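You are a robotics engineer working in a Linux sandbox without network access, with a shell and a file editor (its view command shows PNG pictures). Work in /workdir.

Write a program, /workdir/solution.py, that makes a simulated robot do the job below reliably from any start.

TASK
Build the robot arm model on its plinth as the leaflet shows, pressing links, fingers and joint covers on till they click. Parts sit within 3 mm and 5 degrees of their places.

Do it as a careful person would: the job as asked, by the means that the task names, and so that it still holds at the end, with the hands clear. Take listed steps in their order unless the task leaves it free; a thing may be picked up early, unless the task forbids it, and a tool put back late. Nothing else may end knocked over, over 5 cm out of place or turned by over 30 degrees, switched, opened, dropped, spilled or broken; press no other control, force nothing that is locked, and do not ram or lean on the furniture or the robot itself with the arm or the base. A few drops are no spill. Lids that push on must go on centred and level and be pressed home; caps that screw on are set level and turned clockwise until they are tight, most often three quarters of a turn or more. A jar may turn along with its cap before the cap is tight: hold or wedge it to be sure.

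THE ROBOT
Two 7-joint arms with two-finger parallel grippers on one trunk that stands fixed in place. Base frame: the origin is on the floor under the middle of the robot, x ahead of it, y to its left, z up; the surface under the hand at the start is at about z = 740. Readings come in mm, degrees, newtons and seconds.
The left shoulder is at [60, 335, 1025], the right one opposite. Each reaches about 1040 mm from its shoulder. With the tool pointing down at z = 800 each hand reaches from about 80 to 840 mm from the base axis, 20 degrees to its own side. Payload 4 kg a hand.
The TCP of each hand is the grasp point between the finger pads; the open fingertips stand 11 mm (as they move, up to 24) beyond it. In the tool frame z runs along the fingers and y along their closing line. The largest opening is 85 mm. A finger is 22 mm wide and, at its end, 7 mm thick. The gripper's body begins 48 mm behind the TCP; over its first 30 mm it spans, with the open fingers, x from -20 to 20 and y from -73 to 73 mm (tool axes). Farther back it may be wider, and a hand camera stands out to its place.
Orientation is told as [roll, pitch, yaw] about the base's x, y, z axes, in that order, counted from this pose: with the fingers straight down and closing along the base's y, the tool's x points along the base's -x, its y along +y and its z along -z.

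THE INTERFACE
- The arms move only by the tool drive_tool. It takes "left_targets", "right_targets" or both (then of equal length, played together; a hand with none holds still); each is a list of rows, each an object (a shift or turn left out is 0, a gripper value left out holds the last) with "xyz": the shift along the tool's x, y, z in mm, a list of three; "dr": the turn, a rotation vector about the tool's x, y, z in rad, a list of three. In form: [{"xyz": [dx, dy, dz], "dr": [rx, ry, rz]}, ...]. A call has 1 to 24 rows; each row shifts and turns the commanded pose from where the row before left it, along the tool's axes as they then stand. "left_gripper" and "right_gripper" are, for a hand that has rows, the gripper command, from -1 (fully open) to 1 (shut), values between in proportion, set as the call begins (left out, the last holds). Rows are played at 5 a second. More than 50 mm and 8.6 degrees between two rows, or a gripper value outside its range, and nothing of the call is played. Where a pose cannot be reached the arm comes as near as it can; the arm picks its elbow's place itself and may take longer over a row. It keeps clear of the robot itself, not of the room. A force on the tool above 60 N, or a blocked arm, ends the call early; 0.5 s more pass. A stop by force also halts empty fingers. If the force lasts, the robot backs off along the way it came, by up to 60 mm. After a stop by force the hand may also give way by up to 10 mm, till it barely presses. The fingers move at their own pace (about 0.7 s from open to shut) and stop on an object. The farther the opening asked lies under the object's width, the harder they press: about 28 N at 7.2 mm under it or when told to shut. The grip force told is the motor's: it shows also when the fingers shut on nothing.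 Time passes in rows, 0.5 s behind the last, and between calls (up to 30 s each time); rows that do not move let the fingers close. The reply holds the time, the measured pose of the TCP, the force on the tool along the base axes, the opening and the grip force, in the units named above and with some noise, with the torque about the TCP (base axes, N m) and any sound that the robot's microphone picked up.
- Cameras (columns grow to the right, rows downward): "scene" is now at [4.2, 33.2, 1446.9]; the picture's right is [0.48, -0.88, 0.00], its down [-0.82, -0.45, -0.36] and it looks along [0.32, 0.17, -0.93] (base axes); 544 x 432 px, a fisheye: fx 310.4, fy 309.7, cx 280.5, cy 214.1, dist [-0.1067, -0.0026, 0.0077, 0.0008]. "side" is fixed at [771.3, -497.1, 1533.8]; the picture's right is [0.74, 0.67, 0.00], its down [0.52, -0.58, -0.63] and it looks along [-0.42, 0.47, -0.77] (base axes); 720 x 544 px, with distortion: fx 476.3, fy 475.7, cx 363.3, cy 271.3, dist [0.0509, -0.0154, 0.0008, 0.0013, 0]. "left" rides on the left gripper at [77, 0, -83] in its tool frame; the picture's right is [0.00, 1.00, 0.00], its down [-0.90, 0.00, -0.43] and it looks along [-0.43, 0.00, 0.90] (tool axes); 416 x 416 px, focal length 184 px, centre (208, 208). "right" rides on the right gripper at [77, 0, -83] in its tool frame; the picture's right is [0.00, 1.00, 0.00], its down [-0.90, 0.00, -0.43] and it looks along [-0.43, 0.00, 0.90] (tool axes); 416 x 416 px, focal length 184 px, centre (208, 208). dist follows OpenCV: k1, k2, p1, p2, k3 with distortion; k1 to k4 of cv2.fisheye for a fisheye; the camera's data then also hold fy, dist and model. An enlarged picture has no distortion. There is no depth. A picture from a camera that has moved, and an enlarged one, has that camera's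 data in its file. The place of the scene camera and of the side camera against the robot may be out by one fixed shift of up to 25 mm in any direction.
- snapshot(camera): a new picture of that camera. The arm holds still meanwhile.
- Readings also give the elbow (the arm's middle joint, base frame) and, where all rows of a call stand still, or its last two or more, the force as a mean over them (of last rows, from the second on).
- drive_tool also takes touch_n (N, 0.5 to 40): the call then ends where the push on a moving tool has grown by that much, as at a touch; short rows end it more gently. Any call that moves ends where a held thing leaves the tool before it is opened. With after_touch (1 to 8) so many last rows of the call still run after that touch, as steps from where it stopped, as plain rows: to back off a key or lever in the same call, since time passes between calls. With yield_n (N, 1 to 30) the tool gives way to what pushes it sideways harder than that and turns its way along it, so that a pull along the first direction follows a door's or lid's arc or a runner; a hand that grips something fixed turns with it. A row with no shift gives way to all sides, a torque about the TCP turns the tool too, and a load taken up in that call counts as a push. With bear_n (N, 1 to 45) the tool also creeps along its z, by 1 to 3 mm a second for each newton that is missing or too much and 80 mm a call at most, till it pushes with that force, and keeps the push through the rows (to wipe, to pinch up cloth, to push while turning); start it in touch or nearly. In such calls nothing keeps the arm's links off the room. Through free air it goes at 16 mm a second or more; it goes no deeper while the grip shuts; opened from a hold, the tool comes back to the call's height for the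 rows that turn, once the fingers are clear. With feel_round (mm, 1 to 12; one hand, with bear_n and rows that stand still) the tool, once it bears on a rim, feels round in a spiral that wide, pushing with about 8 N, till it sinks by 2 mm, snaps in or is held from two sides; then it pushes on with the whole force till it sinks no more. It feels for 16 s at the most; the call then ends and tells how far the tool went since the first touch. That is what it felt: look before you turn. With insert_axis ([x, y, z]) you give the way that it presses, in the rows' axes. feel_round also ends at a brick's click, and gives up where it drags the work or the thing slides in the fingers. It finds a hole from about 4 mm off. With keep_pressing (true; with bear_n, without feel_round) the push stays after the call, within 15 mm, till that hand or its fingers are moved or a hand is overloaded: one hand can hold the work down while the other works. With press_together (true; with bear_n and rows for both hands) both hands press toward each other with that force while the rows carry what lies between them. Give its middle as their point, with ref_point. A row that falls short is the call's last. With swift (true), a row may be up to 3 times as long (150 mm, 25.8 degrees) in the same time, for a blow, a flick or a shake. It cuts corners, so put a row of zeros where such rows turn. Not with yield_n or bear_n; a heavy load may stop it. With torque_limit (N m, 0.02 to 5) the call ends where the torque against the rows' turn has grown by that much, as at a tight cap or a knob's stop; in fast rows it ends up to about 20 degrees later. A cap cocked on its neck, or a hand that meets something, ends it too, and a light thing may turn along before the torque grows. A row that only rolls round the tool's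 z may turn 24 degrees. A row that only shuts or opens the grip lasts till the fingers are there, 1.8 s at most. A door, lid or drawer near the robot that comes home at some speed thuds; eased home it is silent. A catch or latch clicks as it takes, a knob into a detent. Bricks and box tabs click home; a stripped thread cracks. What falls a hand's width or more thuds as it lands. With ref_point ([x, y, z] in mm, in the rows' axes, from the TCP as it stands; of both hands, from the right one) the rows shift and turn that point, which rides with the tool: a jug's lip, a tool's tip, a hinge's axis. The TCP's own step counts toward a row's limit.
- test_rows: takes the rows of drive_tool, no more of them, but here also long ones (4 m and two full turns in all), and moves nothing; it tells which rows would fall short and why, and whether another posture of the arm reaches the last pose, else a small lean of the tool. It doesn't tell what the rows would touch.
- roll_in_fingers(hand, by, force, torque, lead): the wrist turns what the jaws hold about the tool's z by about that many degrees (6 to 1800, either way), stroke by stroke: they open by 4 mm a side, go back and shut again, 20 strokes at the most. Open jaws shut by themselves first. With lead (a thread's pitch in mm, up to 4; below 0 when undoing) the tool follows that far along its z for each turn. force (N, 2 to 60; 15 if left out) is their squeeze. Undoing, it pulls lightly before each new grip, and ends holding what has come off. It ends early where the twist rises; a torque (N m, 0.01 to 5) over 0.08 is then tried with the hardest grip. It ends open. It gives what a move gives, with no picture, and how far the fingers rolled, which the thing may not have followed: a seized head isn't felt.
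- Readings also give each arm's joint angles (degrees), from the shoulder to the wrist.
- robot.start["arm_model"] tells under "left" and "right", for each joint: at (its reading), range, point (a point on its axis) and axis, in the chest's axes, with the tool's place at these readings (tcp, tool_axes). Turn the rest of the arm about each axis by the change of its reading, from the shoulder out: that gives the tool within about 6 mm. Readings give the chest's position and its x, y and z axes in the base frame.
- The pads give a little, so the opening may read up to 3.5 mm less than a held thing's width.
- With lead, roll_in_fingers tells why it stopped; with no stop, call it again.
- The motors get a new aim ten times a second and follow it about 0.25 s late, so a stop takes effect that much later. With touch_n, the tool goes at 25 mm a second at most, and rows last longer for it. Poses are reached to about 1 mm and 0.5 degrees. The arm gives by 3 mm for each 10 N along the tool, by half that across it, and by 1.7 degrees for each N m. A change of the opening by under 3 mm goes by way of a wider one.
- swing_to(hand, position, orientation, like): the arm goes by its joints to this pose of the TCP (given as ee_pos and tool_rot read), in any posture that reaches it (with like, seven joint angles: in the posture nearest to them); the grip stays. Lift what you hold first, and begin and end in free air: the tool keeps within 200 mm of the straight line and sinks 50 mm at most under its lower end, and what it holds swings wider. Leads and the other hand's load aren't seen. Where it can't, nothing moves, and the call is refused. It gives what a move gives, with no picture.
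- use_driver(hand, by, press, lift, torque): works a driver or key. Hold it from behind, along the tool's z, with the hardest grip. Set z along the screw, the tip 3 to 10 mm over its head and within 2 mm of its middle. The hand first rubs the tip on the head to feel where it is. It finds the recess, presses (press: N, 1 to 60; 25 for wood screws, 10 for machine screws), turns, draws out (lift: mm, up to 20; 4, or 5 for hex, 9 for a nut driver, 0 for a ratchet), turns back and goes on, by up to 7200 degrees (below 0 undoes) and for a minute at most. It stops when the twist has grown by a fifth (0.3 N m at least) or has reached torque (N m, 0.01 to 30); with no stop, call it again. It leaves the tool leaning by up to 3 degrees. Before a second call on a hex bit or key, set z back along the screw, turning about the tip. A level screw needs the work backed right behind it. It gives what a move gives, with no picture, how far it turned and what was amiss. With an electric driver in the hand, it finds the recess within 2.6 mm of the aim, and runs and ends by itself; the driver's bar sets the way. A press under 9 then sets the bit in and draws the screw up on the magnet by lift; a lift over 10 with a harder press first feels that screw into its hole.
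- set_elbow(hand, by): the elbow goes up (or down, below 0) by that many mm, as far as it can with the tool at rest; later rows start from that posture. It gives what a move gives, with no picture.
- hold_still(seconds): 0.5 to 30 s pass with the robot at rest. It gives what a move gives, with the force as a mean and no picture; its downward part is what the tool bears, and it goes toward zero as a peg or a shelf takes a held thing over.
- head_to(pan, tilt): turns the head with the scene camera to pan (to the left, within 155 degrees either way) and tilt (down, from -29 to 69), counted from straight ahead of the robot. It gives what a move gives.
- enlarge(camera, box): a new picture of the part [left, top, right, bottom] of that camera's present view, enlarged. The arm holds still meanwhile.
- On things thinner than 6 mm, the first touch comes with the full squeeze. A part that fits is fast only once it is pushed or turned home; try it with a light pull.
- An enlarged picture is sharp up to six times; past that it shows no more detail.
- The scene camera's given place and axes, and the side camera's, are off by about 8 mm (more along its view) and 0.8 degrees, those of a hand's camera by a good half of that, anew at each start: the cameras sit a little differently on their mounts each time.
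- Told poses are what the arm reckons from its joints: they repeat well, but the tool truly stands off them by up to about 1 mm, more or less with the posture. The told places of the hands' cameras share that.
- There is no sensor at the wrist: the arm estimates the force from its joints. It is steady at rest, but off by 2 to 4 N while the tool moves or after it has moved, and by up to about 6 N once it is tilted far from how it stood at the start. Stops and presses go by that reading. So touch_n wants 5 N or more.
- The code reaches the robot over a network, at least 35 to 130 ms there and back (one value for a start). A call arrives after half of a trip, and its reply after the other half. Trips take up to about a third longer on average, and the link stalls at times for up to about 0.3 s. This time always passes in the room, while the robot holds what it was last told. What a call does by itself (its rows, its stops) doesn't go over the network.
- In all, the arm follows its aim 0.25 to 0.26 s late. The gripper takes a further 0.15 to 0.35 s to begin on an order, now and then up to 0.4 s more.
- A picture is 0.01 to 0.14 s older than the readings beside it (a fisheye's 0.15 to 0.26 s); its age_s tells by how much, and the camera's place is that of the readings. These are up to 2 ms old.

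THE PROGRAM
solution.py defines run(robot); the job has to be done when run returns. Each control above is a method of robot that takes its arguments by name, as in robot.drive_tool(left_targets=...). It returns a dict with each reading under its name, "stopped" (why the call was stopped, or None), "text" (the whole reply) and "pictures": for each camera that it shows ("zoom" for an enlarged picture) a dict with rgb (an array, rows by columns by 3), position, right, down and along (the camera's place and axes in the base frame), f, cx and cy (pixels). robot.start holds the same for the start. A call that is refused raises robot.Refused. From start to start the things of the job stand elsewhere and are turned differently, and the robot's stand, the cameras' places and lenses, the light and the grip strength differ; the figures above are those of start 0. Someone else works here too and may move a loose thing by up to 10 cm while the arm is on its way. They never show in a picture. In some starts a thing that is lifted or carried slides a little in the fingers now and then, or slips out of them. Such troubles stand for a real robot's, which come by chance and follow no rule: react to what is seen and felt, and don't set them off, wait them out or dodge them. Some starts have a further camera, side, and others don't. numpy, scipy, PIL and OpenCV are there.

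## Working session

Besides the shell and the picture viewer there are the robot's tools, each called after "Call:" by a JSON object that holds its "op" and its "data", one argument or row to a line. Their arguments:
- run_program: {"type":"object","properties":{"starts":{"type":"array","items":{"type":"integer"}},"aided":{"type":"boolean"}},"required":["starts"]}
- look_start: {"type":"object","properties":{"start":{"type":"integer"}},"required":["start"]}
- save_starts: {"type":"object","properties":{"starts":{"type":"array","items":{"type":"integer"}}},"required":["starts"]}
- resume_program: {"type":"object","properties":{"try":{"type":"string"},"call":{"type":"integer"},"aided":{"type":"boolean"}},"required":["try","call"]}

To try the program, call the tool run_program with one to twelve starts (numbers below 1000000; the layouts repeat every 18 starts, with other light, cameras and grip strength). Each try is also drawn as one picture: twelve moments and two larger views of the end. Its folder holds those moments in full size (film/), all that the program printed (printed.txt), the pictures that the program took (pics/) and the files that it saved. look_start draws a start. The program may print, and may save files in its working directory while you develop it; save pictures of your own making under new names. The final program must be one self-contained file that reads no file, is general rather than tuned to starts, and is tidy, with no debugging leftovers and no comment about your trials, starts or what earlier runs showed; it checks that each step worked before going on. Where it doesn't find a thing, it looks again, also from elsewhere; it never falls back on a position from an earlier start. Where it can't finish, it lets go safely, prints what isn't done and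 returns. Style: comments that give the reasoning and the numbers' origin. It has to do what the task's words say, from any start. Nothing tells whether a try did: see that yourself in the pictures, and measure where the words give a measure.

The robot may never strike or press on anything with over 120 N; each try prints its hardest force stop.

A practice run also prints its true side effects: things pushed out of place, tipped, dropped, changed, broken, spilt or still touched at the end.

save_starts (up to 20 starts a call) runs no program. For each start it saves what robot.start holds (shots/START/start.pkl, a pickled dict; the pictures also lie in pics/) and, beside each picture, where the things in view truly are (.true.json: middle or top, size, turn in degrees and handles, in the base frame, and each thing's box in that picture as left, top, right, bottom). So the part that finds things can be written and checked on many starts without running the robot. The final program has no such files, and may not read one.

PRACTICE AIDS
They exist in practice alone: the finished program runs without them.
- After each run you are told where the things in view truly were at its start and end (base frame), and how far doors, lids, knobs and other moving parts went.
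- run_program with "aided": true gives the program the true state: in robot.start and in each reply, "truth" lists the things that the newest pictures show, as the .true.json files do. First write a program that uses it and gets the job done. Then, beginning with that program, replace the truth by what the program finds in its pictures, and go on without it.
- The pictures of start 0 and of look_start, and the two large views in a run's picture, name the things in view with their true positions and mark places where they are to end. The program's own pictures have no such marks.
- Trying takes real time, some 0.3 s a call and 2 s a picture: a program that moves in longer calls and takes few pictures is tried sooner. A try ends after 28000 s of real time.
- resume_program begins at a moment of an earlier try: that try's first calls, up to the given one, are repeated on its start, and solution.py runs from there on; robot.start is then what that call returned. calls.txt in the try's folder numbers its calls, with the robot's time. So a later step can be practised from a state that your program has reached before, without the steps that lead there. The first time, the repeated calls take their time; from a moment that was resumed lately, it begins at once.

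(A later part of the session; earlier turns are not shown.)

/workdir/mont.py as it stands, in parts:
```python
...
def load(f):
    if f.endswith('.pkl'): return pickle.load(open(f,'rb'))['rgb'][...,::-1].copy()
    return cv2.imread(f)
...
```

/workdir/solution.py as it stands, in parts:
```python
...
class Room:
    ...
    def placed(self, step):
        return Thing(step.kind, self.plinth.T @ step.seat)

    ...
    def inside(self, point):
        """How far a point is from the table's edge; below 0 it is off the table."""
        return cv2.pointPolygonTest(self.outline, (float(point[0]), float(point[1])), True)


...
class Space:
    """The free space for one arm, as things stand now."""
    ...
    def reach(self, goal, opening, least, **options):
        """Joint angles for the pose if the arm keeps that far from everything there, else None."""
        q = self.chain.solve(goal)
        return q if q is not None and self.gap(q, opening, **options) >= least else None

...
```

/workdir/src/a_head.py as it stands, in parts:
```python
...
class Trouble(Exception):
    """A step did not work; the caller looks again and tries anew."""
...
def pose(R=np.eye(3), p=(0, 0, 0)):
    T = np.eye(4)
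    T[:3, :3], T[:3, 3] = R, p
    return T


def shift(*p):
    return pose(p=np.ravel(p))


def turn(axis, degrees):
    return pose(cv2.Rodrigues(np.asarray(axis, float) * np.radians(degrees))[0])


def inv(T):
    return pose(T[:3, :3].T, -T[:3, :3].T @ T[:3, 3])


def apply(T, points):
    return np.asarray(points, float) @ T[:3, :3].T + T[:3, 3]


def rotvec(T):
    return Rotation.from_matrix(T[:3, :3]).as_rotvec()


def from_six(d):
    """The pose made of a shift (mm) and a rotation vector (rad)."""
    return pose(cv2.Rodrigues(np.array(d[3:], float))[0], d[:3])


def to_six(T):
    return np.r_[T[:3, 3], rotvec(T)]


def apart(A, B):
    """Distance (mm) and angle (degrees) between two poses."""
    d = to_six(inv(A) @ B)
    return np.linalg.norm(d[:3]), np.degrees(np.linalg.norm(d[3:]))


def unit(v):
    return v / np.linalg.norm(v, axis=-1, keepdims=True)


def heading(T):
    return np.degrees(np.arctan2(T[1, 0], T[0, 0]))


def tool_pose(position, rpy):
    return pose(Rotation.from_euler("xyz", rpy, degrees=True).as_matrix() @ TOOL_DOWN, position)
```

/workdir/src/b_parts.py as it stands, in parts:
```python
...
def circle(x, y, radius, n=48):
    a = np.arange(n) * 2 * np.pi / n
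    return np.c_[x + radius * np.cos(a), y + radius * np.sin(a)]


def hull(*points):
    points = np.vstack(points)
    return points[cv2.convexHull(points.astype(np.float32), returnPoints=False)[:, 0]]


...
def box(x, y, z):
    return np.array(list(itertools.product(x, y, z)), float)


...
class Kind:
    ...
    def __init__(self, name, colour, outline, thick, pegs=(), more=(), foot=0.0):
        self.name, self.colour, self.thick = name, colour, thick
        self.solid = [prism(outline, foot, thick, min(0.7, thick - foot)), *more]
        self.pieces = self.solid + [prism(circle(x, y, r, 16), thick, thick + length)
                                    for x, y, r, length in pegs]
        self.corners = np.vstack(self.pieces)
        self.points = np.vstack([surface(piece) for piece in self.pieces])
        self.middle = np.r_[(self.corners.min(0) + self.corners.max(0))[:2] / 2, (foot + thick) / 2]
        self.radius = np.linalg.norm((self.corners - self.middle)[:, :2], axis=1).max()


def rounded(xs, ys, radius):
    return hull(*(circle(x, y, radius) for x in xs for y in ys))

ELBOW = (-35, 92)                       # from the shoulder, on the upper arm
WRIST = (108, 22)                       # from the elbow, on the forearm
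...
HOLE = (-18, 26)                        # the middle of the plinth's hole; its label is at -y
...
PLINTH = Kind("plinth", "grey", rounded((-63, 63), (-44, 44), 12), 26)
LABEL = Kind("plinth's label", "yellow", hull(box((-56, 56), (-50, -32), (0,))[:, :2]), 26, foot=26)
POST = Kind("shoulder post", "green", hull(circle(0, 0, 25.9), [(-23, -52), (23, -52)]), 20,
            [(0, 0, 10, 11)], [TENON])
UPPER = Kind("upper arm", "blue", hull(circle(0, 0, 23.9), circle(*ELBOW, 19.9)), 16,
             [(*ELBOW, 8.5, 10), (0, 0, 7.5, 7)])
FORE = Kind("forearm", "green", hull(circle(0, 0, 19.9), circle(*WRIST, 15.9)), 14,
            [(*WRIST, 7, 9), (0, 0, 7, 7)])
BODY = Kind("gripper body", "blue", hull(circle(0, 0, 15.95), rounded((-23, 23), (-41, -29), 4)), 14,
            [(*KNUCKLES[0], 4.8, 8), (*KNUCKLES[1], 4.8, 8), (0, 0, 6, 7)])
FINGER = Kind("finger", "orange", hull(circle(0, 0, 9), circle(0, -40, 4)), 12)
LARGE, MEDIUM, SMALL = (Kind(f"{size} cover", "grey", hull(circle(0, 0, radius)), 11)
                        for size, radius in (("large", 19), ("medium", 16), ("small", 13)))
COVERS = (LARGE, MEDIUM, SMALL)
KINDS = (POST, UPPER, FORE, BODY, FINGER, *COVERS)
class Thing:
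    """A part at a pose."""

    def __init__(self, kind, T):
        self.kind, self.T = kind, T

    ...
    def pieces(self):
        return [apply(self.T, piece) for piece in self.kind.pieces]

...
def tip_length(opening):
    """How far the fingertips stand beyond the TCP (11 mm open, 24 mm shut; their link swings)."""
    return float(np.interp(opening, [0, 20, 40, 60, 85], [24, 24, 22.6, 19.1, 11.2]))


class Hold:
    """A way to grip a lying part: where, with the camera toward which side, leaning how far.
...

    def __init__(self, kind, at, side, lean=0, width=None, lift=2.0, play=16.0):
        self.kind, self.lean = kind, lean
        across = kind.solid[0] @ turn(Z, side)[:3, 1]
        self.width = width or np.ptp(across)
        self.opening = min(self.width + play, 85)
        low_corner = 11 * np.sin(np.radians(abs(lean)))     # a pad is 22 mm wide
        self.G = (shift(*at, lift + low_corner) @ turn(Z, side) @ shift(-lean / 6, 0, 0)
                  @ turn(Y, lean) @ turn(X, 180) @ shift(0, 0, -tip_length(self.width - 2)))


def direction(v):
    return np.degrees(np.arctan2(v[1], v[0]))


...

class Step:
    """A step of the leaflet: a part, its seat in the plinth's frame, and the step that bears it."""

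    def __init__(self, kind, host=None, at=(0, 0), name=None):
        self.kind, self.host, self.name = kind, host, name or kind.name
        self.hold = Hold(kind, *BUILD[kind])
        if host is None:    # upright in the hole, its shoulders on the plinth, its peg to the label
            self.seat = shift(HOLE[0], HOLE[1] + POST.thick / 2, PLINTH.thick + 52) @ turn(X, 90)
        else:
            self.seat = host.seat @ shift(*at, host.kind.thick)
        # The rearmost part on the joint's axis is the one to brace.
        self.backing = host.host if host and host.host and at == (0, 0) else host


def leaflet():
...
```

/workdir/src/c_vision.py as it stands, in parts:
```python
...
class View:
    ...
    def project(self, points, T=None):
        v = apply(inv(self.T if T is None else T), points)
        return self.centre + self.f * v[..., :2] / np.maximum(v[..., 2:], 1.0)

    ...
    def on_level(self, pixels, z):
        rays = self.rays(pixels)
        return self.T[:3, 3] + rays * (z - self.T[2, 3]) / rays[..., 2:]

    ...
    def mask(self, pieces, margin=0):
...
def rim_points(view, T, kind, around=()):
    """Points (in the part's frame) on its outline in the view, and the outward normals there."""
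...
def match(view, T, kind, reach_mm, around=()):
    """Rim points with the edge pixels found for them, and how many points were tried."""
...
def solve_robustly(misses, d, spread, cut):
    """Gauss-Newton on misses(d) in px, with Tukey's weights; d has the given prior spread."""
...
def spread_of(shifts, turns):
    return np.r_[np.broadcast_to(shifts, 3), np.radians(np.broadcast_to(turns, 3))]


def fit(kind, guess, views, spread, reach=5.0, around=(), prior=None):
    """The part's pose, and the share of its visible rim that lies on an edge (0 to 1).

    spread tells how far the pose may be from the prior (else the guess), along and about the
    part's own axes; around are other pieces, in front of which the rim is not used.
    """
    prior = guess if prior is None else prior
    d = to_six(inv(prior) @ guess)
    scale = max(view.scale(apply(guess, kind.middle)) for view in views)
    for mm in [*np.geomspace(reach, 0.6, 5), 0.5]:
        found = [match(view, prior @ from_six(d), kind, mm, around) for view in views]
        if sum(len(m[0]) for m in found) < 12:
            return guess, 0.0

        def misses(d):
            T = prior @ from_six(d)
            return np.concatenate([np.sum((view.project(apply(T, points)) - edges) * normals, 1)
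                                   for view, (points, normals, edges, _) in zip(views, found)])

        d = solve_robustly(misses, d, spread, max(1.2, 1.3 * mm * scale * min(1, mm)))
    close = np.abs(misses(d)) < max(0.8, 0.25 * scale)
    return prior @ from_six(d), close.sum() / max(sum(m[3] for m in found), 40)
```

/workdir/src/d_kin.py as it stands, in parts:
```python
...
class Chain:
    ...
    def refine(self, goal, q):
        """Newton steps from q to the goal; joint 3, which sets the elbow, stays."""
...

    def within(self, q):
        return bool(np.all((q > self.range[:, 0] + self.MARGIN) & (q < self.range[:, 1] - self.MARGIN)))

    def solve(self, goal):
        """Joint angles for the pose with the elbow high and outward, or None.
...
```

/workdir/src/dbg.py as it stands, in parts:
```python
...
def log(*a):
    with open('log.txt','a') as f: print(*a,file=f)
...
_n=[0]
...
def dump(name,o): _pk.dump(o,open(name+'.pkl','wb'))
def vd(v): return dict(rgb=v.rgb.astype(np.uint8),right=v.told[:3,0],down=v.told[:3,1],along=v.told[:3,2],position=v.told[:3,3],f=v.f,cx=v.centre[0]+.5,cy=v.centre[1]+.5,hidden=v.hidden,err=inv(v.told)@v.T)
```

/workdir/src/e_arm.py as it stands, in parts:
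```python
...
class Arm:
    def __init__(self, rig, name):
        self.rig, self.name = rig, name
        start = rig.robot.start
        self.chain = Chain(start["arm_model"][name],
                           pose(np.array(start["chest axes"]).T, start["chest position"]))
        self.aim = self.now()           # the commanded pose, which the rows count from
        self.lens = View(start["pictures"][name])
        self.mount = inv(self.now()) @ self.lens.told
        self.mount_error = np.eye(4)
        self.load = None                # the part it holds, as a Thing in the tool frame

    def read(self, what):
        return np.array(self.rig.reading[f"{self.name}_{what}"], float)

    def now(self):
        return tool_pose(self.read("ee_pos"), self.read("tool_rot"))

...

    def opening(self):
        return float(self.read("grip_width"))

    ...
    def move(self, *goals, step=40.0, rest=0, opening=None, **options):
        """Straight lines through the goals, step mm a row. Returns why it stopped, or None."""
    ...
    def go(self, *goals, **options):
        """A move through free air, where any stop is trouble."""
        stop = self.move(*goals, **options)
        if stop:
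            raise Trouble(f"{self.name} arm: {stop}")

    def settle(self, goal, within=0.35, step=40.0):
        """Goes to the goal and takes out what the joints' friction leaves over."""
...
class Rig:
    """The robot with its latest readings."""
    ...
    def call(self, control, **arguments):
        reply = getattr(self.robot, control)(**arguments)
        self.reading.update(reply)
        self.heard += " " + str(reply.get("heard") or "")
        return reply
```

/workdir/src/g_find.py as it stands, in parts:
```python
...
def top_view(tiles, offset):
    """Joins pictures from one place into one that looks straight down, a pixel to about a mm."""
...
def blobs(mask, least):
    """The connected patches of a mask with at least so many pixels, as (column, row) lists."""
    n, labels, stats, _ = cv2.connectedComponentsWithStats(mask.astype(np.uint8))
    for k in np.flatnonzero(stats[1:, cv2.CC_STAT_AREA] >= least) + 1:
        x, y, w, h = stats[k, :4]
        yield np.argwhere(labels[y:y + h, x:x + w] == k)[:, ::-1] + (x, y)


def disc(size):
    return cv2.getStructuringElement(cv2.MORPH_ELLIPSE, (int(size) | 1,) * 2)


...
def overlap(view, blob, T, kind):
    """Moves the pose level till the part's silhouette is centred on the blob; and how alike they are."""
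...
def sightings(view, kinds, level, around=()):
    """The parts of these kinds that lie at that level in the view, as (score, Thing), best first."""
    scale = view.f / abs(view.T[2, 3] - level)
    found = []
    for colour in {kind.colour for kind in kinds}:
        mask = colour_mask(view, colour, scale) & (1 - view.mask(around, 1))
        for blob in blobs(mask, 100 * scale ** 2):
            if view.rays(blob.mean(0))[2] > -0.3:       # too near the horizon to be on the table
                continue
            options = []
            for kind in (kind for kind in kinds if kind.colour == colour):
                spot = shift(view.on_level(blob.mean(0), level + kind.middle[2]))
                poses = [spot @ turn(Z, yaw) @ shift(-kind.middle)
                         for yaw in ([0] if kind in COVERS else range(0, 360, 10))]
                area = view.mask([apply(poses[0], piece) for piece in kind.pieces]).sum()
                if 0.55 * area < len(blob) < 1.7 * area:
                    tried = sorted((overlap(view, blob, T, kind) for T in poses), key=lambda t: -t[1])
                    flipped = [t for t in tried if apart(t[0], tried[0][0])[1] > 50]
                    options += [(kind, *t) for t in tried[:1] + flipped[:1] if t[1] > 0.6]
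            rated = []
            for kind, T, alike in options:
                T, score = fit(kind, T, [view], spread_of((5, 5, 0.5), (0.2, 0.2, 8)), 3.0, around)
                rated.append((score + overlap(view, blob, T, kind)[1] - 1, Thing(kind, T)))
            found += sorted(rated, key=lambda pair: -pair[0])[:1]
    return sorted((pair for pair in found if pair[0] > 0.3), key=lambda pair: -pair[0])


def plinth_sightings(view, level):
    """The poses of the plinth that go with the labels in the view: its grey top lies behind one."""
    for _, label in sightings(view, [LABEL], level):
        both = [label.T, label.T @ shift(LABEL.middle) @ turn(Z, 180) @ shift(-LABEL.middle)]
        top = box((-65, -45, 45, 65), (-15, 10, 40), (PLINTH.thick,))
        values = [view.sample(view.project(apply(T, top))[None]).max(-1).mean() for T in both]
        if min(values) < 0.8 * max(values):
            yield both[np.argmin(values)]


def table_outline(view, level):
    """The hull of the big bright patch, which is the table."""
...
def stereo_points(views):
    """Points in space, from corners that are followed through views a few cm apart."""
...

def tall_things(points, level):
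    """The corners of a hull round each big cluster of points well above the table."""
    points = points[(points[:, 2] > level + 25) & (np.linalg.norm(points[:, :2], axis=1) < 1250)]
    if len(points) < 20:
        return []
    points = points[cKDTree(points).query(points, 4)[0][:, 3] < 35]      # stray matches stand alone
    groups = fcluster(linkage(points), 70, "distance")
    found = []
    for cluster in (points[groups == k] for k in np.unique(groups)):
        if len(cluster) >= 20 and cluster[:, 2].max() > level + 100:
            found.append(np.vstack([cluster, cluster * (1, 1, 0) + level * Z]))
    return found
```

View /workdir/tmp/a.png

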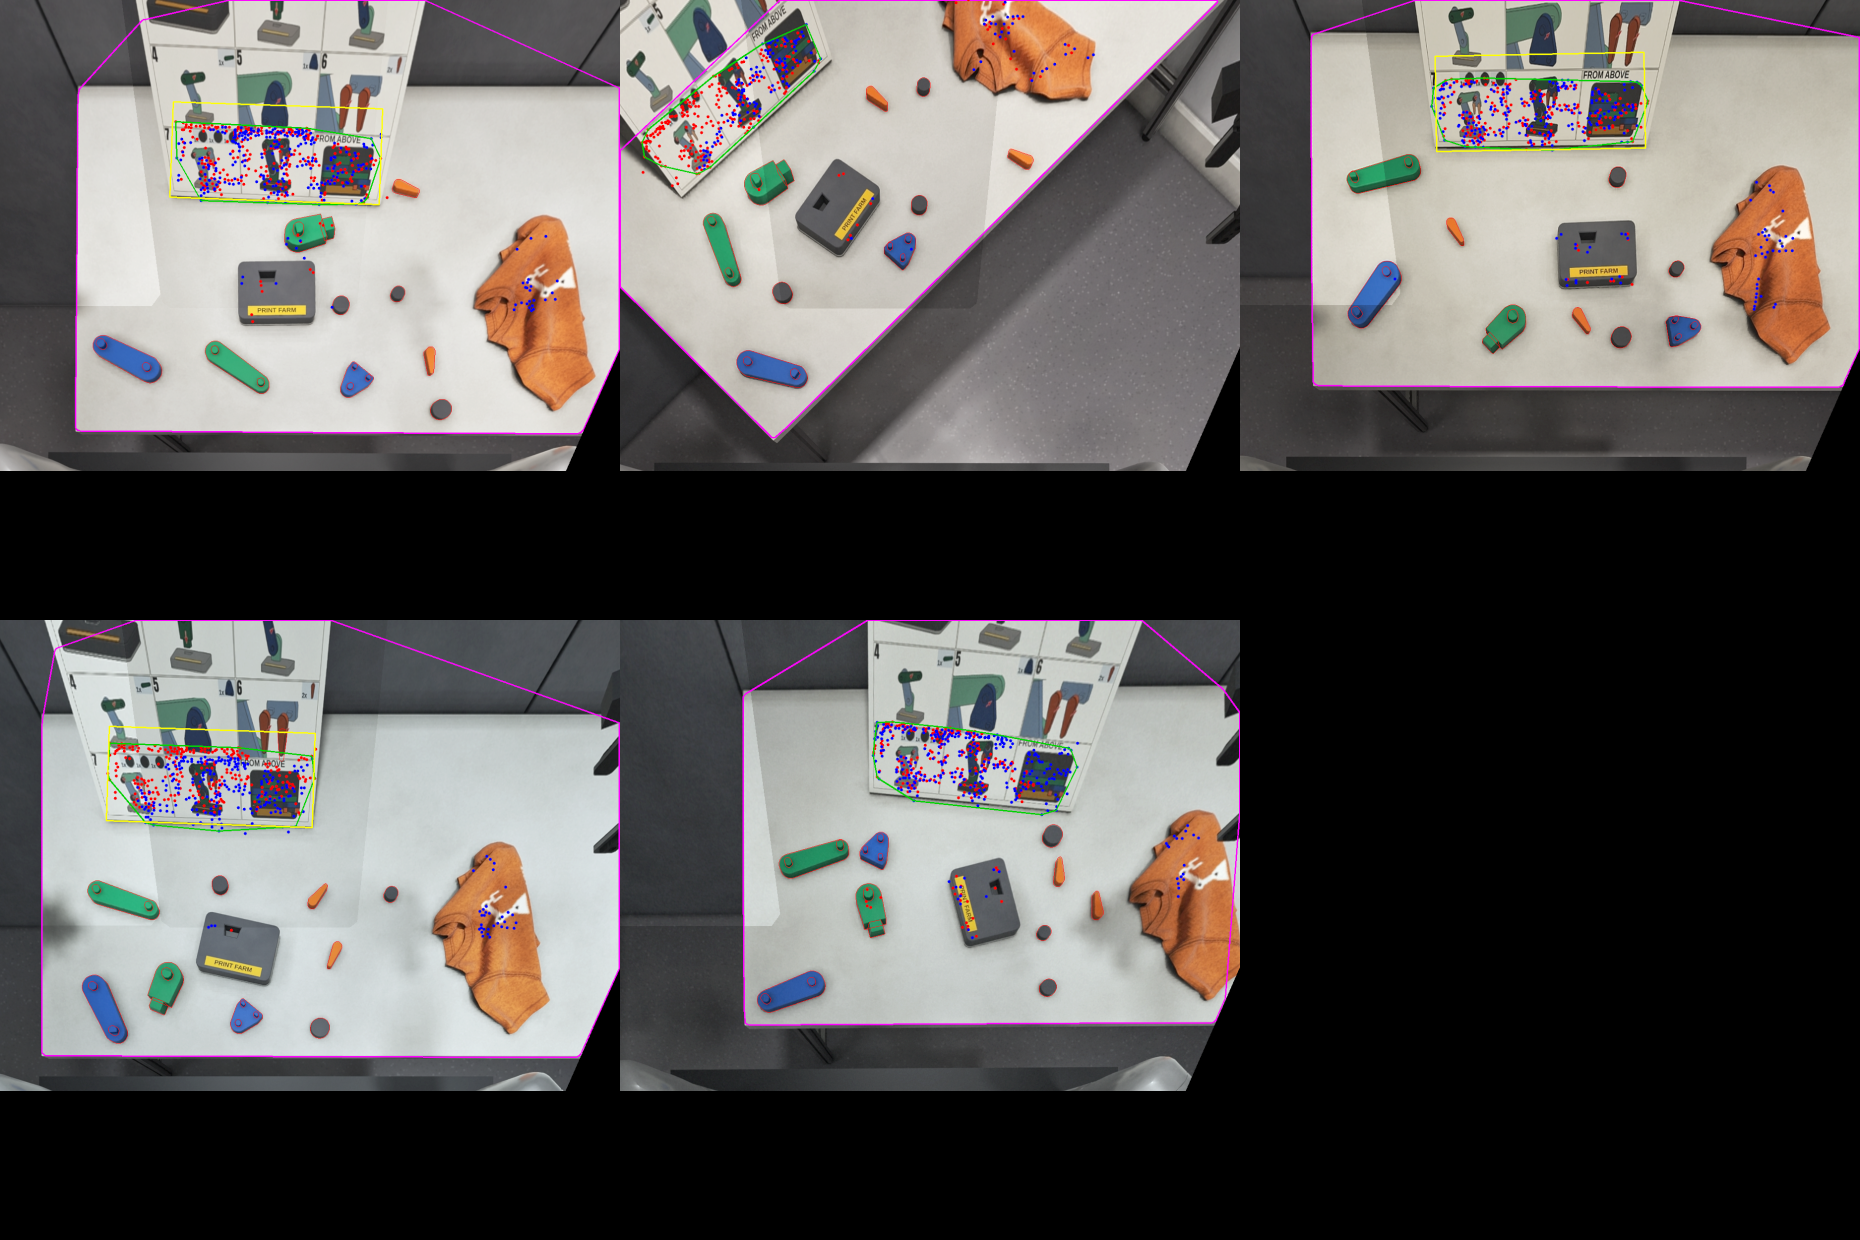

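```bash
cd /workdir; python3 - <<'E'
s=open('src/g_find.py').read()
a=s.index('def tall_things')
s=s[:a]+'''def tall_things(points, level):
    """The corners of a leaning box, filled down to the table, round each tall cluster of points."""
    points = points[(points[:, 2] > level + 25) & (np.linalg.norm(points[:, :2], axis=1) < 1250)]
    if len(points) < 20:
        return []
    points = points[cKDTree(points).query(points, 4)[0][:, 3] < 35]      # stray matches stand alone
    groups = fcluster(linkage(points), 70, "distance") if len(points) > 1 else np.zeros(len(points))
    found = []
    for cluster in (points[groups == k] for k in np.unique(groups)):
        if len(cluster) >= 20 and cluster[:, 2].max() > level + 100:
            normal = np.linalg.svd(cluster - cluster.mean(0), full_matrices=False)[2][2]
            along = unit(np.cross(Z, normal))
            axes = np.array([along, np.cross(normal, along), normal])
            local = cluster @ axes.T
            blank = np.array([-14, 14])         # a sheet's margin shows no corners
            corners = box(np.percentile(local[:, 0], (1, 99)) + blank,
                          np.percentile(local[:, 1], (0.5, 99.5)) + 2 * blank,
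                          np.percentile(local[:, 2], (15, 85))) @ axes
            found.append(np.vstack([corners, corners * (1, 1, 0) + level * Z]))
    return found


def low_things(view, level, around):
    """The corners of a prism round each coloured patch that is too big for a part, such as cloth."""
    rgb = cv2.GaussianBlur(view.rgb, (0, 0), 2)
    coloured = (np.ptp(rgb, axis=2) > 0.35 * rgb.max(-1) + 10) & (view.mask(around, 10) == 0)
    found = []
    for blob in blobs(cv2.morphologyEx(coloured.astype(np.uint8), cv2.MORPH_OPEN, disc(7)), 9000):
        rim = view.on_level(hull(blob), level + 15)[:, :2]
        middle = rim.mean(0)
        # Heaped cloth: thin at its rim, and up to 6 cm high farther in.
        found.append(np.vstack([np.c_[middle + (rim - middle) * size, np.full(len(rim), level + height)]
                                for size, height in ((1, 0), (1, 25), (0.75, 60))]))
    return found
'''
s=s.replace("T, score = fit(kind, T, [view],","T, score = fit([Thing(kind)], T, [view],")
open('src/g_find.py','w').write(s)

s=open('src/c_vision.py').read()
a=s.index('def fit(')
s=s[:a]+'''def fit(parts, guess, views, spread, reach=5.0, around=(), prior=None):
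    """The pose of a rigid group of parts, and the share of its visible rim that lies on an edge.

    spread tells how far the pose may be from the prior (else the guess), along and about the
    group's own axes; around are other pieces, over which the rim is not used.
    """
    prior = guess if prior is None else prior
    d = to_six(inv(prior) @ guess)
    scale = max(view.scale(apply(guess, parts[-1].middle())) for view in views)
    for mm in [*np.geomspace(reach, 0.6, 5), 0.5]:
        T, found = prior @ from_six(d), []
        for view, part in itertools.product(views, parts):
            others = [apply(T, piece) for other in parts if other is not part for piece in other.pieces()]
            points, *rest = match(view, T @ part.T, part.kind, mm, [*around, *others])
            found.append((view, apply(part.T, points), *rest))
        if sum(len(m[1]) for m in found) < 12:
            return guess, 0.0

        def misses(d):
            T = prior @ from_six(d)
            return np.concatenate([np.sum((view.project(apply(T, points)) - edges) * normals, 1)
                                   for view, points, normals, edges, _ in found])

        d = solve_robustly(misses, d, spread, max(1.2, 1.3 * mm * scale * min(1, mm)))
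    close = np.abs(misses(d)) < max(0.8, 0.25 * scale)
    return prior @ from_six(d), close.sum() / max(sum(m[4] for m in found), 40)
'''
open('src/c_vision.py','w').write(s)

s=open('src/b_parts.py').read()
s=s.replace("def __init__(self, kind, T):","def __init__(self, kind, T=np.eye(4)):")
a=s.index("    def __init__(self, kind, at, side"); b=s.index("def direction")
s=s[:a]+'''    def __init__(self, kind, at, side, lean=0, width=None, lift=2.0, play=16.0):
        frame = shift(*at, 0) @ turn(Z, side)
        if width is None:
            along, across, _ = apply(inv(frame), kind.points).T
            across = across[np.abs(along) <= 11]            # a pad is 22 mm wide
            width, frame = np.ptp(across), frame @ shift(0, (across.max() + across.min()) / 2, 0)
        self.side, self.lean, self.width, self.opening = side, lean, width, min(width + play, 85)
        low_corner = 11 * np.sin(np.radians(abs(lean)))
        self.G = (frame @ shift(-lean / 6, 0, lift + low_corner) @ turn(Y, lean) @ turn(X, 180)
                  @ shift(0, 0, -tip_length(width - 2)))


'''+s[b:]
s=s.replace('''class Step:''','''def carrying_holds(kind):
    """The holds for moving a part about the table, the upright ones first."""
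    if kind is PLINTH:      # too wide for the jaws, but the wall between its hole and its back is not
        return [Hold(kind, (HOLE[0], 46), side, lean, width=20, lift=12, play=6)
                for lean in (0, -12) for side in (0, 180)]
    grips = {POST: [((0, -8), 90)],
             UPPER: [(np.multiply(ELBOW, 0.45), direction(ELBOW))],
             FORE: [(np.multiply(WRIST, 0.45), direction(WRIST))],
             BODY: [((0, -14.5), 0), ((0, -35), 90)],
             FINGER: [((0, -8), 90), ((0, -17), 0), ((0, -8), 60), ((0, -8), 120)]}
    return [Hold(kind, at, side + back, lean) for lean in (0, -20, 20, -35, -48)
            for at, side in grips.get(kind, [((0, 0), side) for side in range(0, 180, 30)])
            for back in (0, 180)]


class Step:''')
s=s.replace('''        # The rearmost part''','''        self.way = -Z if host is None else Y        # the way it goes in, in the plinth's frame
        self.depth = 20 if host is None else host.kind.peg_length(at)
        # The rearmost part''')
s=s.replace("self.name, self.colour, self.thick = name, colour, thick","self.name, self.colour, self.thick, self.pegs = name, colour, thick, pegs")
s=s.replace('''[:, :2], axis=1).max()
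''','''[:, :2], axis=1).max()

    def peg_length(self, at):
        return next(length for x, y, _, length in self.pegs if (x, y) == at)
''')
open('src/b_parts.py','w').write(s)
E
cat > src/h_look.py <<'E'


# --------------------------------------------------------------------------------------
# Looking round
# --------------------------------------------------------------------------------------

class Surveyor:
    """Keeps the room's description true to what the cameras show."""

    def __init__(self, robot):
        self.rig, self.room = Rig(robot), Room()
        self.arms = (self.rig.left, self.rig.right)
        self.head_offset = np.zeros(3)      # from the head camera's told place to its real one

    def travel(self, arm, goal, q=None):
        Space(self.room, arm).travel(goal, q)

    def park(self, *arms):
        """High and to the side: out of the other arm's way and out of the head camera's view."""
        for arm in arms:
            goal = tool_pose((420, 400 * arm.chain.side, self.room.level + 320), (0, 0, 90 * arm.chain.side))
            if apart(arm.now(), goal)[0] > 10:
                self.travel(arm, goal)

    def overview(self):
        """The table from above, joined from six enlargements that overlap."""
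        self.park(*self.arms)
        if np.abs(np.subtract(self.rig.reading["head pan, tilt"], (0, 60))).max() > 1:
            self.rig.call("head_to", pan=0, tilt=60)
            self.rig.call("hold_still", seconds=0.5)        # its pictures are up to 0.26 s old
        tiles = [self.rig.call("enlarge", camera="scene", box=[u, v, u + 160, v + 160])["pictures"]["zoom"]
                 for v in (60, 195) for u in (60, 192, 324)]
        return top_view(tiles, self.head_offset)

    def map_tall_things(self):
        """Each hand looks ahead from where nothing can stand, from four places 3 cm apart."""
        points = []
        for arm in self.arms:
            side = arm.chain.side
            first = tool_pose((400, 130 * side, self.room.level + 310), (0, 50, 180))
            self.travel(arm, first)
            views = []
            for outward, up in ((0, 0), (30, 0), (60, 10), (60, 45)):
                arm.go(shift(0, outward * side, up) @ first, rest=2)
                views.append(arm.view())
            points.append(stereo_points(views))
            self.park(arm)
        self.room.tall = tall_things(np.vstack(points), self.room.level)

    def find_plinth(self, top):
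        room = self.room
        T = next(plinth_sightings(top, room.level, room.tall), None)
        if T is None:
            raise Trouble("the plinth is not to be seen")
        room.plinth = Thing(PLINTH, T)

    def survey(self):
        """Finds the plinth, and the parts that are not built in yet, from above."""
        room, top = self.room, self.overview()
        room.outline = table_outline(top, room.level)
        try:
            self.find_plinth(top)
        except Trouble:
            if not room.built:      # the model may hide its own label; it is then looked for by hand
                raise
        wanted = [step.kind for step in STEPS if step not in room.built]
        around = room.tall + [piece for thing in room.model() for piece in thing.pieces()]
        room.loose = []
        for _, thing in sightings(top, KINDS, room.level, around):
            if thing.kind in wanted and room.inside(thing.middle()) > 0:
                wanted.remove(thing.kind)
                room.loose.append(thing)
        room.low = low_things(top, room.level, room.tall + room.pieces())
        return top

    def camera_pose(self, arm, target, distance, yaw, lean):
        """The tool's pose for looking at the target; a lean of 25 degrees has the tool upright."""
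        camera = (shift(target) @ turn(Z, yaw) @ turn(Y, -lean) @ pose(np.array([Y, X, -Z]).T)
                  @ shift(0, 0, -distance))
        return camera @ inv(arm.camera())

    def calibrate(self, arm):
        """Finds how the hand's camera really sits, and the table's height, from the plinth's label.

        The label has to come out at the same place from five sides; the views are picked to be
        as different as the arm allows.
        """
        room, space = self.room, Space(self.room, arm)
        label = Thing(LABEL, room.plinth.T)
        poses = [self.camera_pose(arm, label.middle(), distance, yaw, lean)
                 for lean, distance in ((25, 230), (-8, 230), (52, 250)) for yaw in range(0, 360, 30)]
        poses = [(T, q) for T in poses if (q := space.reach(T, 85, 35)) is not None]
        if len(poses) < 5:
            raise Trouble(f"the {arm.name} camera cannot look at the plinth")
        chosen = [poses.pop(0)]
        for _ in range(4):
            unlike = [min(apart(T, other)[1] + 150 * np.linalg.norm(T[:3, 2] - other[:3, 2])
                          for other, _ in chosen) for T, _ in poses]
            chosen.append(poses.pop(int(np.argmax(unlike))))
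        found = []
        for T, q in sorted(chosen, key=lambda pair: pair[1][6]):
            space.travel(T, q)
            arm.go(arm.aim, rest=1)
            if not found:           # the head camera's word is good to some 4 cm only
                label.T = next(plinth_sightings(arm.view(label.corners(), 90), room.level), label.T)
            view = arm.view(label.corners(), 20)
            T, score = fit([Thing(LABEL)], label.T, [view], spread_of(8, (1, 1, 2)), 14.0)
            if score < 0.6:
                raise Trouble("the plinth's label is not where it was")
            found.append((view, *match(view, T, LABEL, 0.5)[:3]))
        prior = levelled(T, room.level)

        def misses(d):
            error, T = from_six(d[:6]), prior @ from_six(d[6:])
            return np.concatenate([np.sum((view.project(apply(T, points), view.told @ error) - edges)
                                          * normals, 1) for view, points, normals, edges in found])

        # The mount is off by about 5 mm and 0.5 degrees; the plinth lies level.
        d, spread = np.zeros(12), np.r_[spread_of(6, 0.6), spread_of(20, (0.02, 0.02, 5))]
        for cut in (200, 50, 12, 5):
            d = solve_robustly(misses, d, spread, cut)
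        log('CAL', arm.name, d[:3], np.degrees(d[3:6]), 'level', room.level + d[8], 'miss', np.percentile(np.abs(misses(d)), (50, 90)))  #DEV
        if np.percentile(np.abs(misses(d)), 90) > 4:
            raise Trouble("the views of the plinth's label disagree")
        arm.mount_error = from_six(d[:6])
        self.park(arm)
        return prior @ from_six(d[6:])

    def get_bearings(self):
        room, top = self.room, self.survey()
        T = self.calibrate(self.rig.right)
        room.plinth.T = levelled(T, room.level)
        T = self.calibrate(self.rig.left)
        room.level = T[2, 3]
        top = self.overview()
        self.find_plinth(top)
        seen, score = fit([Thing(LABEL)], room.plinth.T, [top], spread_of((5, 5, 30), (0.2, 0.2, 3)), 3.0)
        offset = self.head_offset + apply(T, LABEL.middle) - apply(seen, LABEL.middle)
        if score < 0.6 or np.linalg.norm(offset) > 70:
            raise Trouble("the cameras disagree about the plinth")
        self.head_offset = offset
        self.survey()
        log('BEARINGS', offset, room.level)  #DEV

    def look_at(self, arm, thing):
        """Sets a lying part's pose from the hand's camera; returns how far it was from the old one."""
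        room, old = self.room, thing.T
        around = room.tall + [piece for other in room.model() if other is not thing for piece in other.pieces()]
        for margin in (22, 130):        # it may have been moved by up to 10 cm
            view = arm.view(thing.corners(), margin)
            if thing is room.plinth:
                poses = list(plinth_sightings(view, room.level, room.tall))
            else:
                kinds = [kind for kind in KINDS if kind.colour == thing.kind.colour]
                twins = [other.middle() for other in room.loose if other.kind is thing.kind and other is not thing]
                poses = [seen.T for _, seen in sightings(view, kinds, room.level, around)
                         if seen.kind is thing.kind
                         and all(np.linalg.norm(seen.middle() - twin) > 15 for twin in twins)]
            if poses:
                thing.T = levelled(poses[0], room.level)
                if thing.kind in COVERS:
                    thing.T[:3, :3] = old[:3, :3]
                moved = np.linalg.norm(thing.corners() - apply(old, thing.kind.corners), axis=1).max()
                log('LOOK', thing.kind.name, margin, thing.middle(), round(heading(thing.T), 1), 'moved', round(moved, 1), check(self, thing))  #DEV
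                return moved
        raise Trouble(f"the {thing.kind.name} is not where it was")

    def find_model(self, views, spread, reach, around=()):
        """Sets the model's pose from the edges of its coloured parts and of the label."""
        room = self.room
        parts = [Thing(LABEL), *(Thing(step.kind, step.seat) for step in room.built if step.kind not in COVERS)]
        around = [*around, *(piece for thing in room.loose for piece in thing.pieces()),
                  *(piece for step in room.built if step.kind in COVERS for piece in room.placed(step).pieces())]
        T, score = fit(parts, room.plinth.T, views, spread, reach, around, levelled(room.plinth.T, room.level))
        log('MODEL', round(score, 2), T[:3, 3], np.degrees(rotvec(inv(levelled(T, 0)) @ T))[:2], round(heading(T), 2), check(self, Thing(PLINTH, T)))  #DEV
        show('model', views, [Thing(p.kind, T @ p.T) for p in parts], around)  #DEV
        if score < 0.45:
            raise Trouble("the model is not where it was")
        room.plinth.T = T

    def find_load(self, arm):
        """Sets the pose of the held part in the tool's frame."""
        kind, T = arm.load.kind, arm.now() @ arm.load.T
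        view = arm.view(apply(T, kind.corners), 10)
        around = [piece for thing in self.room.things() for piece in thing.pieces()
                  if thing.kind.colour == kind.colour]
        found, score = fit([Thing(kind)], T, [view], spread_of(2, 3), 5.0, around)
        log('LOAD', kind.name, round(score, 2), (d := to_six(inv(T) @ found))[:3], np.degrees(d[3:]))  #DEV
        show('load', [view], [Thing(kind, found)], around)  #DEV
        if score > 0.5:
            arm.load.T = inv(arm.now()) @ found
        return score > 0.5
E
python3 - <<'E'
s=open('/workdir/src/g_find.py').read()
s=s.replace("def plinth_sightings(view, level):","def plinth_sightings(view, level, around=()):").replace("sightings(view, [LABEL], level):","sightings(view, [LABEL], level, around):")
open('/workdir/src/g_find.py','w').write(s)
s=open('/workdir/src/a_head.py').read()
s=s.replace("def tool_pose",'''def levelled(T, z):
    """The same place and heading, flat at that height."""
    return shift(T[0, 3], T[1, 3], z) @ turn(Z, heading(T))


def tool_pose''')
open('/workdir/src/a_head.py','w').write(s)
s=open('/workdir/src/b_parts.py').read()
s+='''

STEPS = leaflet()
'''
open('/workdir/src/b_parts.py','w').write(s)
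E
cat > src/i_move.py <<'E'


# --------------------------------------------------------------------------------------
# Picking parts up and moving them about the table
# --------------------------------------------------------------------------------------

HOVER = 70.0        # mm over a grip: the camera's axis crosses the tool's 78 mm beyond the TCP
LIFT = 45.0         # clears the highest lying part, the post with its 31 mm


class Handler(Surveyor):
    def other(self, arm):
        return self.rig.left if arm is self.rig.right else self.rig.right

    def can_grip(self, space, T, hold, least):
        """Whether the arm can come down on a part that lies at T and keep that gap to the rest."""
        grip = T @ hold.G
        q = space.reach(grip, hold.opening, least, at_table=True)
        if q is None:
            return False
        above = space.chain.refine(shift(0, 0, HOVER) @ grip, q)
        return above is not None and space.chain.within(above) and space.gap(above, hold.opening) >= least

    def above(self, arm, grip, height):
        """Goes over the grip, in the posture that leads down to it."""
        goal, q = shift(0, 0, height) @ grip, arm.chain.solve(grip)
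        self.travel(arm, goal, None if q is None else arm.chain.refine(goal, q))

    def take(self, arm, thing, hold):
        """Looks at a part from close by and picks it up. False if it lay elsewhere: plan anew."""
        room = self.room
        self.park(self.other(arm))
        self.above(arm, thing.T @ hold.G, HOVER)
        arm.go(arm.aim, opening=hold.opening)
        if self.look_at(arm, thing) > 14:
            return False
        grip, space = thing.T @ hold.G, Space(room, arm, but=[thing])
        if space.reach(grip, hold.opening, 2, at_table=True) is None:
            return False
        arm.settle(shift(0, 0, thing.kind.thick + 4) @ grip, within=0.6)
        stop = arm.move(grip, touch_n=9, rest=1)
        if stop and arm.now()[2, 3] > grip[2, 3] + 1.5:
            raise Trouble(f"the fingers met something on the way down to the {thing.kind.name}")
        arm.grip(0)
        if arm.opening() < 10:
            raise Trouble(f"the fingers missed the {thing.kind.name}")
        arm.load = Thing(thing.kind, inv(arm.now()) @ thing.T)
        arm.load.T[1, 3] = inv(hold.G)[1, 3]        # the jaws centre it
        arm.hold = hold
        if thing is room.plinth:
            room.plinth = None
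        else:
            room.loose.remove(thing)
        arm.go(shift(0, 0, LIFT) @ arm.aim, step=15)
        self.check_load(arm)
        return True

    def check_load(self, arm):
        if arm.opening() < 10:
            name, arm.load = arm.load.kind.name, None
            raise Trouble(f"the {name} slipped out of the fingers")

    def put(self, arm, T):
        """Lays the held part down at T."""
        room, kind = self.room, arm.load.kind
        grip = T @ inv(arm.load.T)
        self.above(arm, grip, LIFT)
        self.check_load(arm)
        arm.go(shift(0, 0, 8) @ grip, step=15)
        arm.move(grip, touch_n=9, rest=1)
        self.check_load(arm)
        thing = Thing(kind, levelled(arm.now() @ arm.load.T, room.level))
        arm.grip(arm.hold.opening)
        arm.load = None
        if kind is PLINTH:
            room.plinth = thing
        else:
            room.loose.append(thing)
        arm.go(shift(0, 0, HOVER) @ arm.aim, step=20)
        self.look_at(arm, thing)
        return thing

    def carry(self, thing, places):
        """Moves a part to the first of the places that a hand can bring it to."""
        for _ in range(4):
            spaces = [Space(self.room, arm, but=[thing], alone=True) for arm in self.arms[::-1]]
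            ways = ((space, hold) for least in (10, 3) for hold in carrying_holds(thing.kind)
                    for space in spaces if self.can_grip(space, thing.T, hold, least))
            plan = next(((space.arm, hold, T) for space, hold in ways for T in places(thing)
                         if self.can_grip(space, T, hold, 8)), None)
            if plan is None:
                raise Trouble(f"no hand can move the {thing.kind.name} to a good place")
            arm, hold, T = plan
            log('CARRY', thing.kind.name, arm.name, hold.side, hold.lean, thing.middle(), '->', apply(T, thing.kind.middle), round(heading(inv(thing.T) @ T)))  #DEV
            if self.take(arm, thing, hold):
                return self.put(arm, T)
        raise Trouble(f"the {thing.kind.name} does not stay where it was seen")

    def free_spots(self, thing, keep_off=()):
        """Places (x, y) with room for the part and for fingers round it, the nearest first."""
        room = self.room
        taken = cKDTree(np.vstack([room.points(but=[thing]), *(other.points() for other in keep_off)])[:, :2])
        grid = box(range(270, 720, 25), range(-300, 380, 25), (0,))[:, :2]
        gap = np.minimum(taken.query(grid)[0], [room.inside(spot) - 10 for spot in grid]) - thing.kind.radius
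        cost = np.linalg.norm(grid - thing.middle()[:2], axis=1) - 5 * np.minimum(gap, 50)
        return [grid[k] for k in np.argsort(cost) if gap[k] > 22]
E
cat > src/j_build.py <<'E'


# --------------------------------------------------------------------------------------
# Building
#
# The pegs stand level and the plinth is light: a push on a peg would tip it over. So the model
# is set sideways to the robot, the left hand presses each part on, and the right hand backs the
# joint from behind with its shut fingers.
# --------------------------------------------------------------------------------------

def brace_pose(step):
    """The helper's pose in the plinth's frame: pointing 20 degrees down, which keeps its wrist
    high, with the upper edge of the fingertips on the joint's axis."""
    back = step.backing.seat
    x, y, _ = apply(inv(back), step.seat[:3, 3])
    return back @ shift(x, y, 0) @ turn(Z, 90) @ turn(Y, -20) @ shift(-11, 0, -tip_length(0))


def look_poses(step):
    """The presser's two poses (plinth's frame) from which the held part does not hide its seat."""
    seated = step.seat @ step.hold.G
    sideways = X if abs(np.sin(np.radians(step.hold.side))) > 0.7 else Z
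    away = 45 * Z - 75 * Y if step.host is None else (15 * Z if step.hold.lean else 0) - 45 * Y
    return [shift(away + 55 * side * sideways) @ seated for side in (1, -1)]


class Builder(Handler):
    def __init__(self, robot):
        super().__init__(robot)
        self.presser, self.helper = self.arms
        self.site = None

    def whole_model(self, T):
        return [Thing(PLINTH, T), *(Thing(step.kind, T @ step.seat) for step in STEPS)]

    def workable(self, T):
        """Whether both arms reach all their poses, clear of all else, with the plinth at T."""
        room = self.room
        spaces = [Space(room, arm, but=room.things(), alone=True) for arm in self.arms]
        for step in STEPS:
            seated = T @ step.seat @ step.hold.G
            q = spaces[0].reach(seated, step.hold.width, 12)
            if q is None:
                return False
            for look in look_poses(step):
                k = self.presser.chain.refine(T @ look, q)
                if k is None or not self.presser.chain.within(k, 0.4) or spaces[0].gap(k, step.hold.width) < 12:
                    return False
            if step.backing and spaces[1].reach(T @ brace_pose(step), 0, 12) is None:
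                return False
        return True

    def in_the_way(self, T):
        """The loose parts within 2 cm of where the plinth would stand."""
        return [thing for thing in self.room.loose
                if np.linalg.norm(np.maximum(np.abs(apply(inv(T), thing.points())[:, :2]) - (75, 56), 0),
                                  axis=1).min() < 20]

    def choose_site(self):
        """A pose for the plinth with its label to the left hand, about midway between the arms."""
        room, sites = self.room, []
        for x, y, yaw in itertools.product(range(440, 660, 15), range(-150, 200, 15), (180, 173, 187)):
            T = shift(x, y, room.level) @ turn(Z, yaw)
            if min(map(room.inside, apply(T, box((-75, 75), (-56, 56), (0,))))) > 30:
                cost = np.hypot(x - 510, 0.6 * (y + 10)) + 4 * abs(yaw - 180) + 70 * len(self.in_the_way(T))
                sites.append((cost, T))
        for _, T in sorted(sites, key=lambda site: site[0]):
            if self.workable(T):
                return T
        raise Trouble("there is no room to build the model")

    def handy_places(self, thing):
        """Poses in which the presser could pick the part up even beside the finished model."""
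        step = next(step for step in STEPS if step.kind is thing.kind)
        model = self.whole_model(self.site)
        space = Space(self.room, self.presser, but=[thing], more=model, alone=True)
        for spot in self.free_spots(thing, model)[:150]:
            for yaw in (0, 45, -45, 90, -90, 135, -135, 180):
                T = (shift(*spot, self.room.level) @ turn(Z, heading(thing.T) + yaw)
                     @ shift(-thing.kind.middle * (1, 1, 0)))
                if any(self.can_grip(space, spun, step.hold, 20) for spun in self.spins(thing.kind, T)):
                    yield T
                elif thing.kind in COVERS:
                    break

    @staticmethod
    def spins(kind, T):
        """A round cover may be taken as turned any way."""
        if kind not in COVERS:
            return [T]
        return [shift(T[:3, 3]) @ turn(Z, yaw) for yaw in (0, 30, -30, 60, -60, 90, -90, 120, -120, 150, -150, 180)]

    def set_up_plinth(self):
        self.site = self.choose_site()
        log('SITE', self.site[:3, 3], heading(self.site))  #DEV
        while blocking := self.in_the_way(self.site):
            self.carry(blocking[0], self.handy_places)
        distance, angle = apart(self.room.plinth.T, self.site)
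        if distance > 8 or angle > 3:
            self.carry(self.room.plinth, lambda _: [self.site])
        if not self.workable(self.room.plinth.T):
            raise Trouble("the plinth does not stand where it can be worked on")

    def pick_up(self, step):
        """Takes the step's part with the presser; first has it laid handier if that is needed."""
        room = self.room
        for _ in range(6):
            things = [thing for thing in room.loose if thing.kind is step.kind]
            if not things:
                raise Trouble(f"the {step.name} is not to be seen")
            for thing in things:
                space = Space(room, self.presser, but=[thing], alone=True)
                T = next((T for T in self.spins(thing.kind, thing.T) if self.can_grip(space, T, step.hold, 7)), None)
                if T is not None:
                    thing.T = T
                    if self.take(self.presser, thing, step.hold):
                        return
                    break
            else:
                self.carry(max(things, key=lambda thing: thing.T[1, 3]), self.handy_places)
        raise Trouble(f"the {step.name} cannot be picked up")

    def brace(self, step):
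        arm, goal = self.helper, self.room.plinth.T @ brace_pose(step)
        behind = shift(30 * self.room.plinth.T[:3, 1]) @ goal
        if arm.opening() > 3:
            arm.grip(0)
        q = arm.chain.solve(goal)
        self.travel(arm, behind, None if q is None else arm.chain.refine(behind, q))
        arm.settle(shift(3 * self.room.plinth.T[:3, 1]) @ goal, within=0.6, step=10)
        arm.go(arm.aim @ inv(shift(3 * self.room.plinth.T[:3, 1]) @ goal) @ goal, rest=1)

    def in_front(self, arm):
        """The pieces of a held part, which may hide the model."""
        return [apply(arm.now(), piece) for piece in arm.load.pieces()] if arm.load else []

    def measure(self, step, order):
        """Looks at the seat from both sides, and at the held part."""
        room, arm, views, seen = self.room, self.presser, [], False
        for look in look_poses(step)[::order]:
            arm.go(room.plinth.T @ look, rest=1, step=25)
            self.check_load(arm)
            seen = self.find_load(arm) or seen
            target = Thing(LABEL, room.plinth.T).corners() if step.host is None else \
                apply(room.plinth.T @ step.seat, box((-35, 35), (-35, 35), (0,)))
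            views.append(arm.view(target, 10))
            views[-1].hidden += self.in_front(arm)
        if not seen:
            raise Trouble(f"the {step.name} cannot be made out in the fingers")
        self.find_model(views, spread_of(3, (0.7, 0.2, 1)), 4.0)

    def press(self, step):
        """Pushes the held part home, in short steps, till it clicks. Tells whether it did."""
        room, arm = self.room, self.presser
        seated = room.plinth.T @ step.seat @ inv(arm.load.T)
        way = room.plinth.T[:3, :3] @ step.way
        before = shift(-way * (step.depth + 3)) @ seated
        arm.go(shift(-way * 15) @ before, step=25)
        arm.settle(before, step=8)
        self.check_load(arm)
        start, idle = arm.aim, arm.force()
        self.rig.heard = ""
        for depth in [step.depth / 2 + 3, *np.arange(step.depth + 2, step.depth + 16, 1.5)]:
            stop = arm.move(shift(way * depth) @ start, step=2, rest=2)
            push, short = (idle - arm.force()) @ way, (seated[:3, 3] - arm.now()[:3, 3]) @ way
            log('PRESS', round(depth - step.depth - 3, 1), 'short', round(short, 1), 'push', round(push, 1), self.rig.heard.split(), 'side', apply(inv(room.plinth.T @ step.seat), apply(arm.now(), arm.load.T[:3, 3])))  #DEV
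            if "snap" in self.rig.heard:
                arm.move(shift(way * min(depth, step.depth + 3)) @ start, step=2)
                return True
            if stop or push > (14 if short < 2 else 8):
                break
        arm.go(start, step=3)
        return False

    def let_go(self, step):
        arm = self.presser
        arm.grip(step.hold.width + 9)
        arm.load = None
        arm.go(arm.aim @ shift(0, 0, -20), step=8)
        if step.backing:
            self.helper.go(shift(30 * self.room.plinth.T[:3, 1]) @ self.helper.aim, step=10)
        arm.go(arm.aim @ shift(0, 0, -50), step=20, rest=1)

    def build(self, step):
        room, arm = self.room, self.presser
        self.pick_up(step)
        look, q = room.plinth.T @ look_poses(step)[0], arm.chain.solve(room.plinth.T @ step.seat @ step.hold.G)
        self.travel(arm, look, None if q is None else arm.chain.refine(look, q))
        self.check_load(arm)
        view = arm.view(np.vstack([thing.corners() for thing in room.model()]), 10)
        self.find_model([view], spread_of((6, 6, 1), (0.2, 0.2, 3)), 9.0, self.in_front(arm))
        if step.backing:
            self.brace(step)
        for order in (1, -1, 1):
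            self.measure(step, order)
            if self.press(step):
                break
        else:
            raise Trouble(f"the {step.name} does not go home")
        self.let_go(step)
        room.built.append(step)
        view = arm.view(np.vstack([thing.corners() for thing in room.model()]), 10)
        self.find_model([view], spread_of((6, 6, 1), (0.2, 0.2, 3)), 6.0)
E
python3 - <<'E'
s=open('/workdir/src/d_kin.py').read()
s=s.replace('''    def within(self, q):
        return bool(np.all((q > self.range[:, 0] + self.MARGIN) & (q < self.range[:, 1] - self.MARGIN)))''','''    def within(self, q, share=1.0):
        """Whether the joints keep that share of their margins."""
        margin = share * self.MARGIN
        return bool(np.all((q > self.range[:, 0] + margin) & (q < self.range[:, 1] - margin)))''')
open('/workdir/src/d_kin.py','w').write(s)
s=open('/workdir/src/e_arm.py').read()
s=s.replace('''    def opening(self):
''','''    def force(self):
        return self.read("force")

    def opening(self):
''')
s=s.replace("as a Thing in the tool frame\n","as a Thing in the tool frame\n        self.hold = None                # and how it holds it\n")
open('/workdir/src/e_arm.py','w').write(s)
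E
cat >> src/dbg.py <<'E'
_NAMES={"model plinth":PLINTH,"shoulder post":POST,"upper arm link":UPPER,"forearm link":FORE,"gripper body":BODY,"gripper finger":FINGER,"large joint cover":LARGE,"medium joint cover":MEDIUM,"small joint cover":SMALL}
def check(b,thing):
    tr=[t for t in getattr(b.rig,'truth',None) or [] if _NAMES.get(t['name']) is thing.kind]
    if not tr: return ''
    t=min(tr,key=lambda t:np.linalg.norm(thing.middle()-t['centre']))
    return 'TRUTH d %s yaw %s tilt %s'%((thing.middle()-t['centre'])[:2],t.get('yaw'),t.get('tilt'))
_shown=[0]
def show(name,views,things,around=()):
    ims=[]
    for v in views:
        im=(255*(np.clip(v.rgb[...,::-1],0,255)/255)**.7).astype(np.uint8).copy()
        for t in things:
            ar=[*around,*(p for o in things if o is not t for p in o.pieces())]
            pts,_=rim_points(v,t.T,t.kind,ar)
            for u in v.project(apply(t.T,pts)): cv2.circle(im,tuple(np.round(u*16).astype(int).tolist()),14,(0,0,255),-1,cv2.LINE_AA,4)
            p,n,e,_=match(v,t.T,t.kind,0.5,ar)
            if len(p):
                for u,x in zip(e,np.sum((v.project(apply(t.T,p))-e)*n,1)):
                    if abs(x)<1: cv2.circle(im,tuple(np.round(u*16).astype(int).tolist()),14,(0,255,255),-1,cv2.LINE_AA,4)
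        ims.append(im)
    _shown[0]+=1
    n='v%03d_%s_%d'%(_shown[0],name,_n[0])
    cv2.imwrite(n+'.jpg',np.hstack(ims)); dump(n,dict(views=[vd(v) for v in views],things=[(t.kind.name,t.T) for t in things],around=list(around)))
E
cat > tmp/x.py <<'E'
def run(robot):
    import traceback
    b=Builder(robot)
    try:
        b.park(*b.arms); b.map_tall_things(); b.get_bearings(); b.set_up_plinth()
        for step in STEPS:
            log('STEP',step.name); b.build(step); print('built',step.name)
        b.park(*b.arms)
    except Exception:
        print(traceback.format_exc()[-900:])
E
./mk.sh tmp/x.py; python3 -c "exec(open('solution.py').read())"
```

```text
(no output)
```

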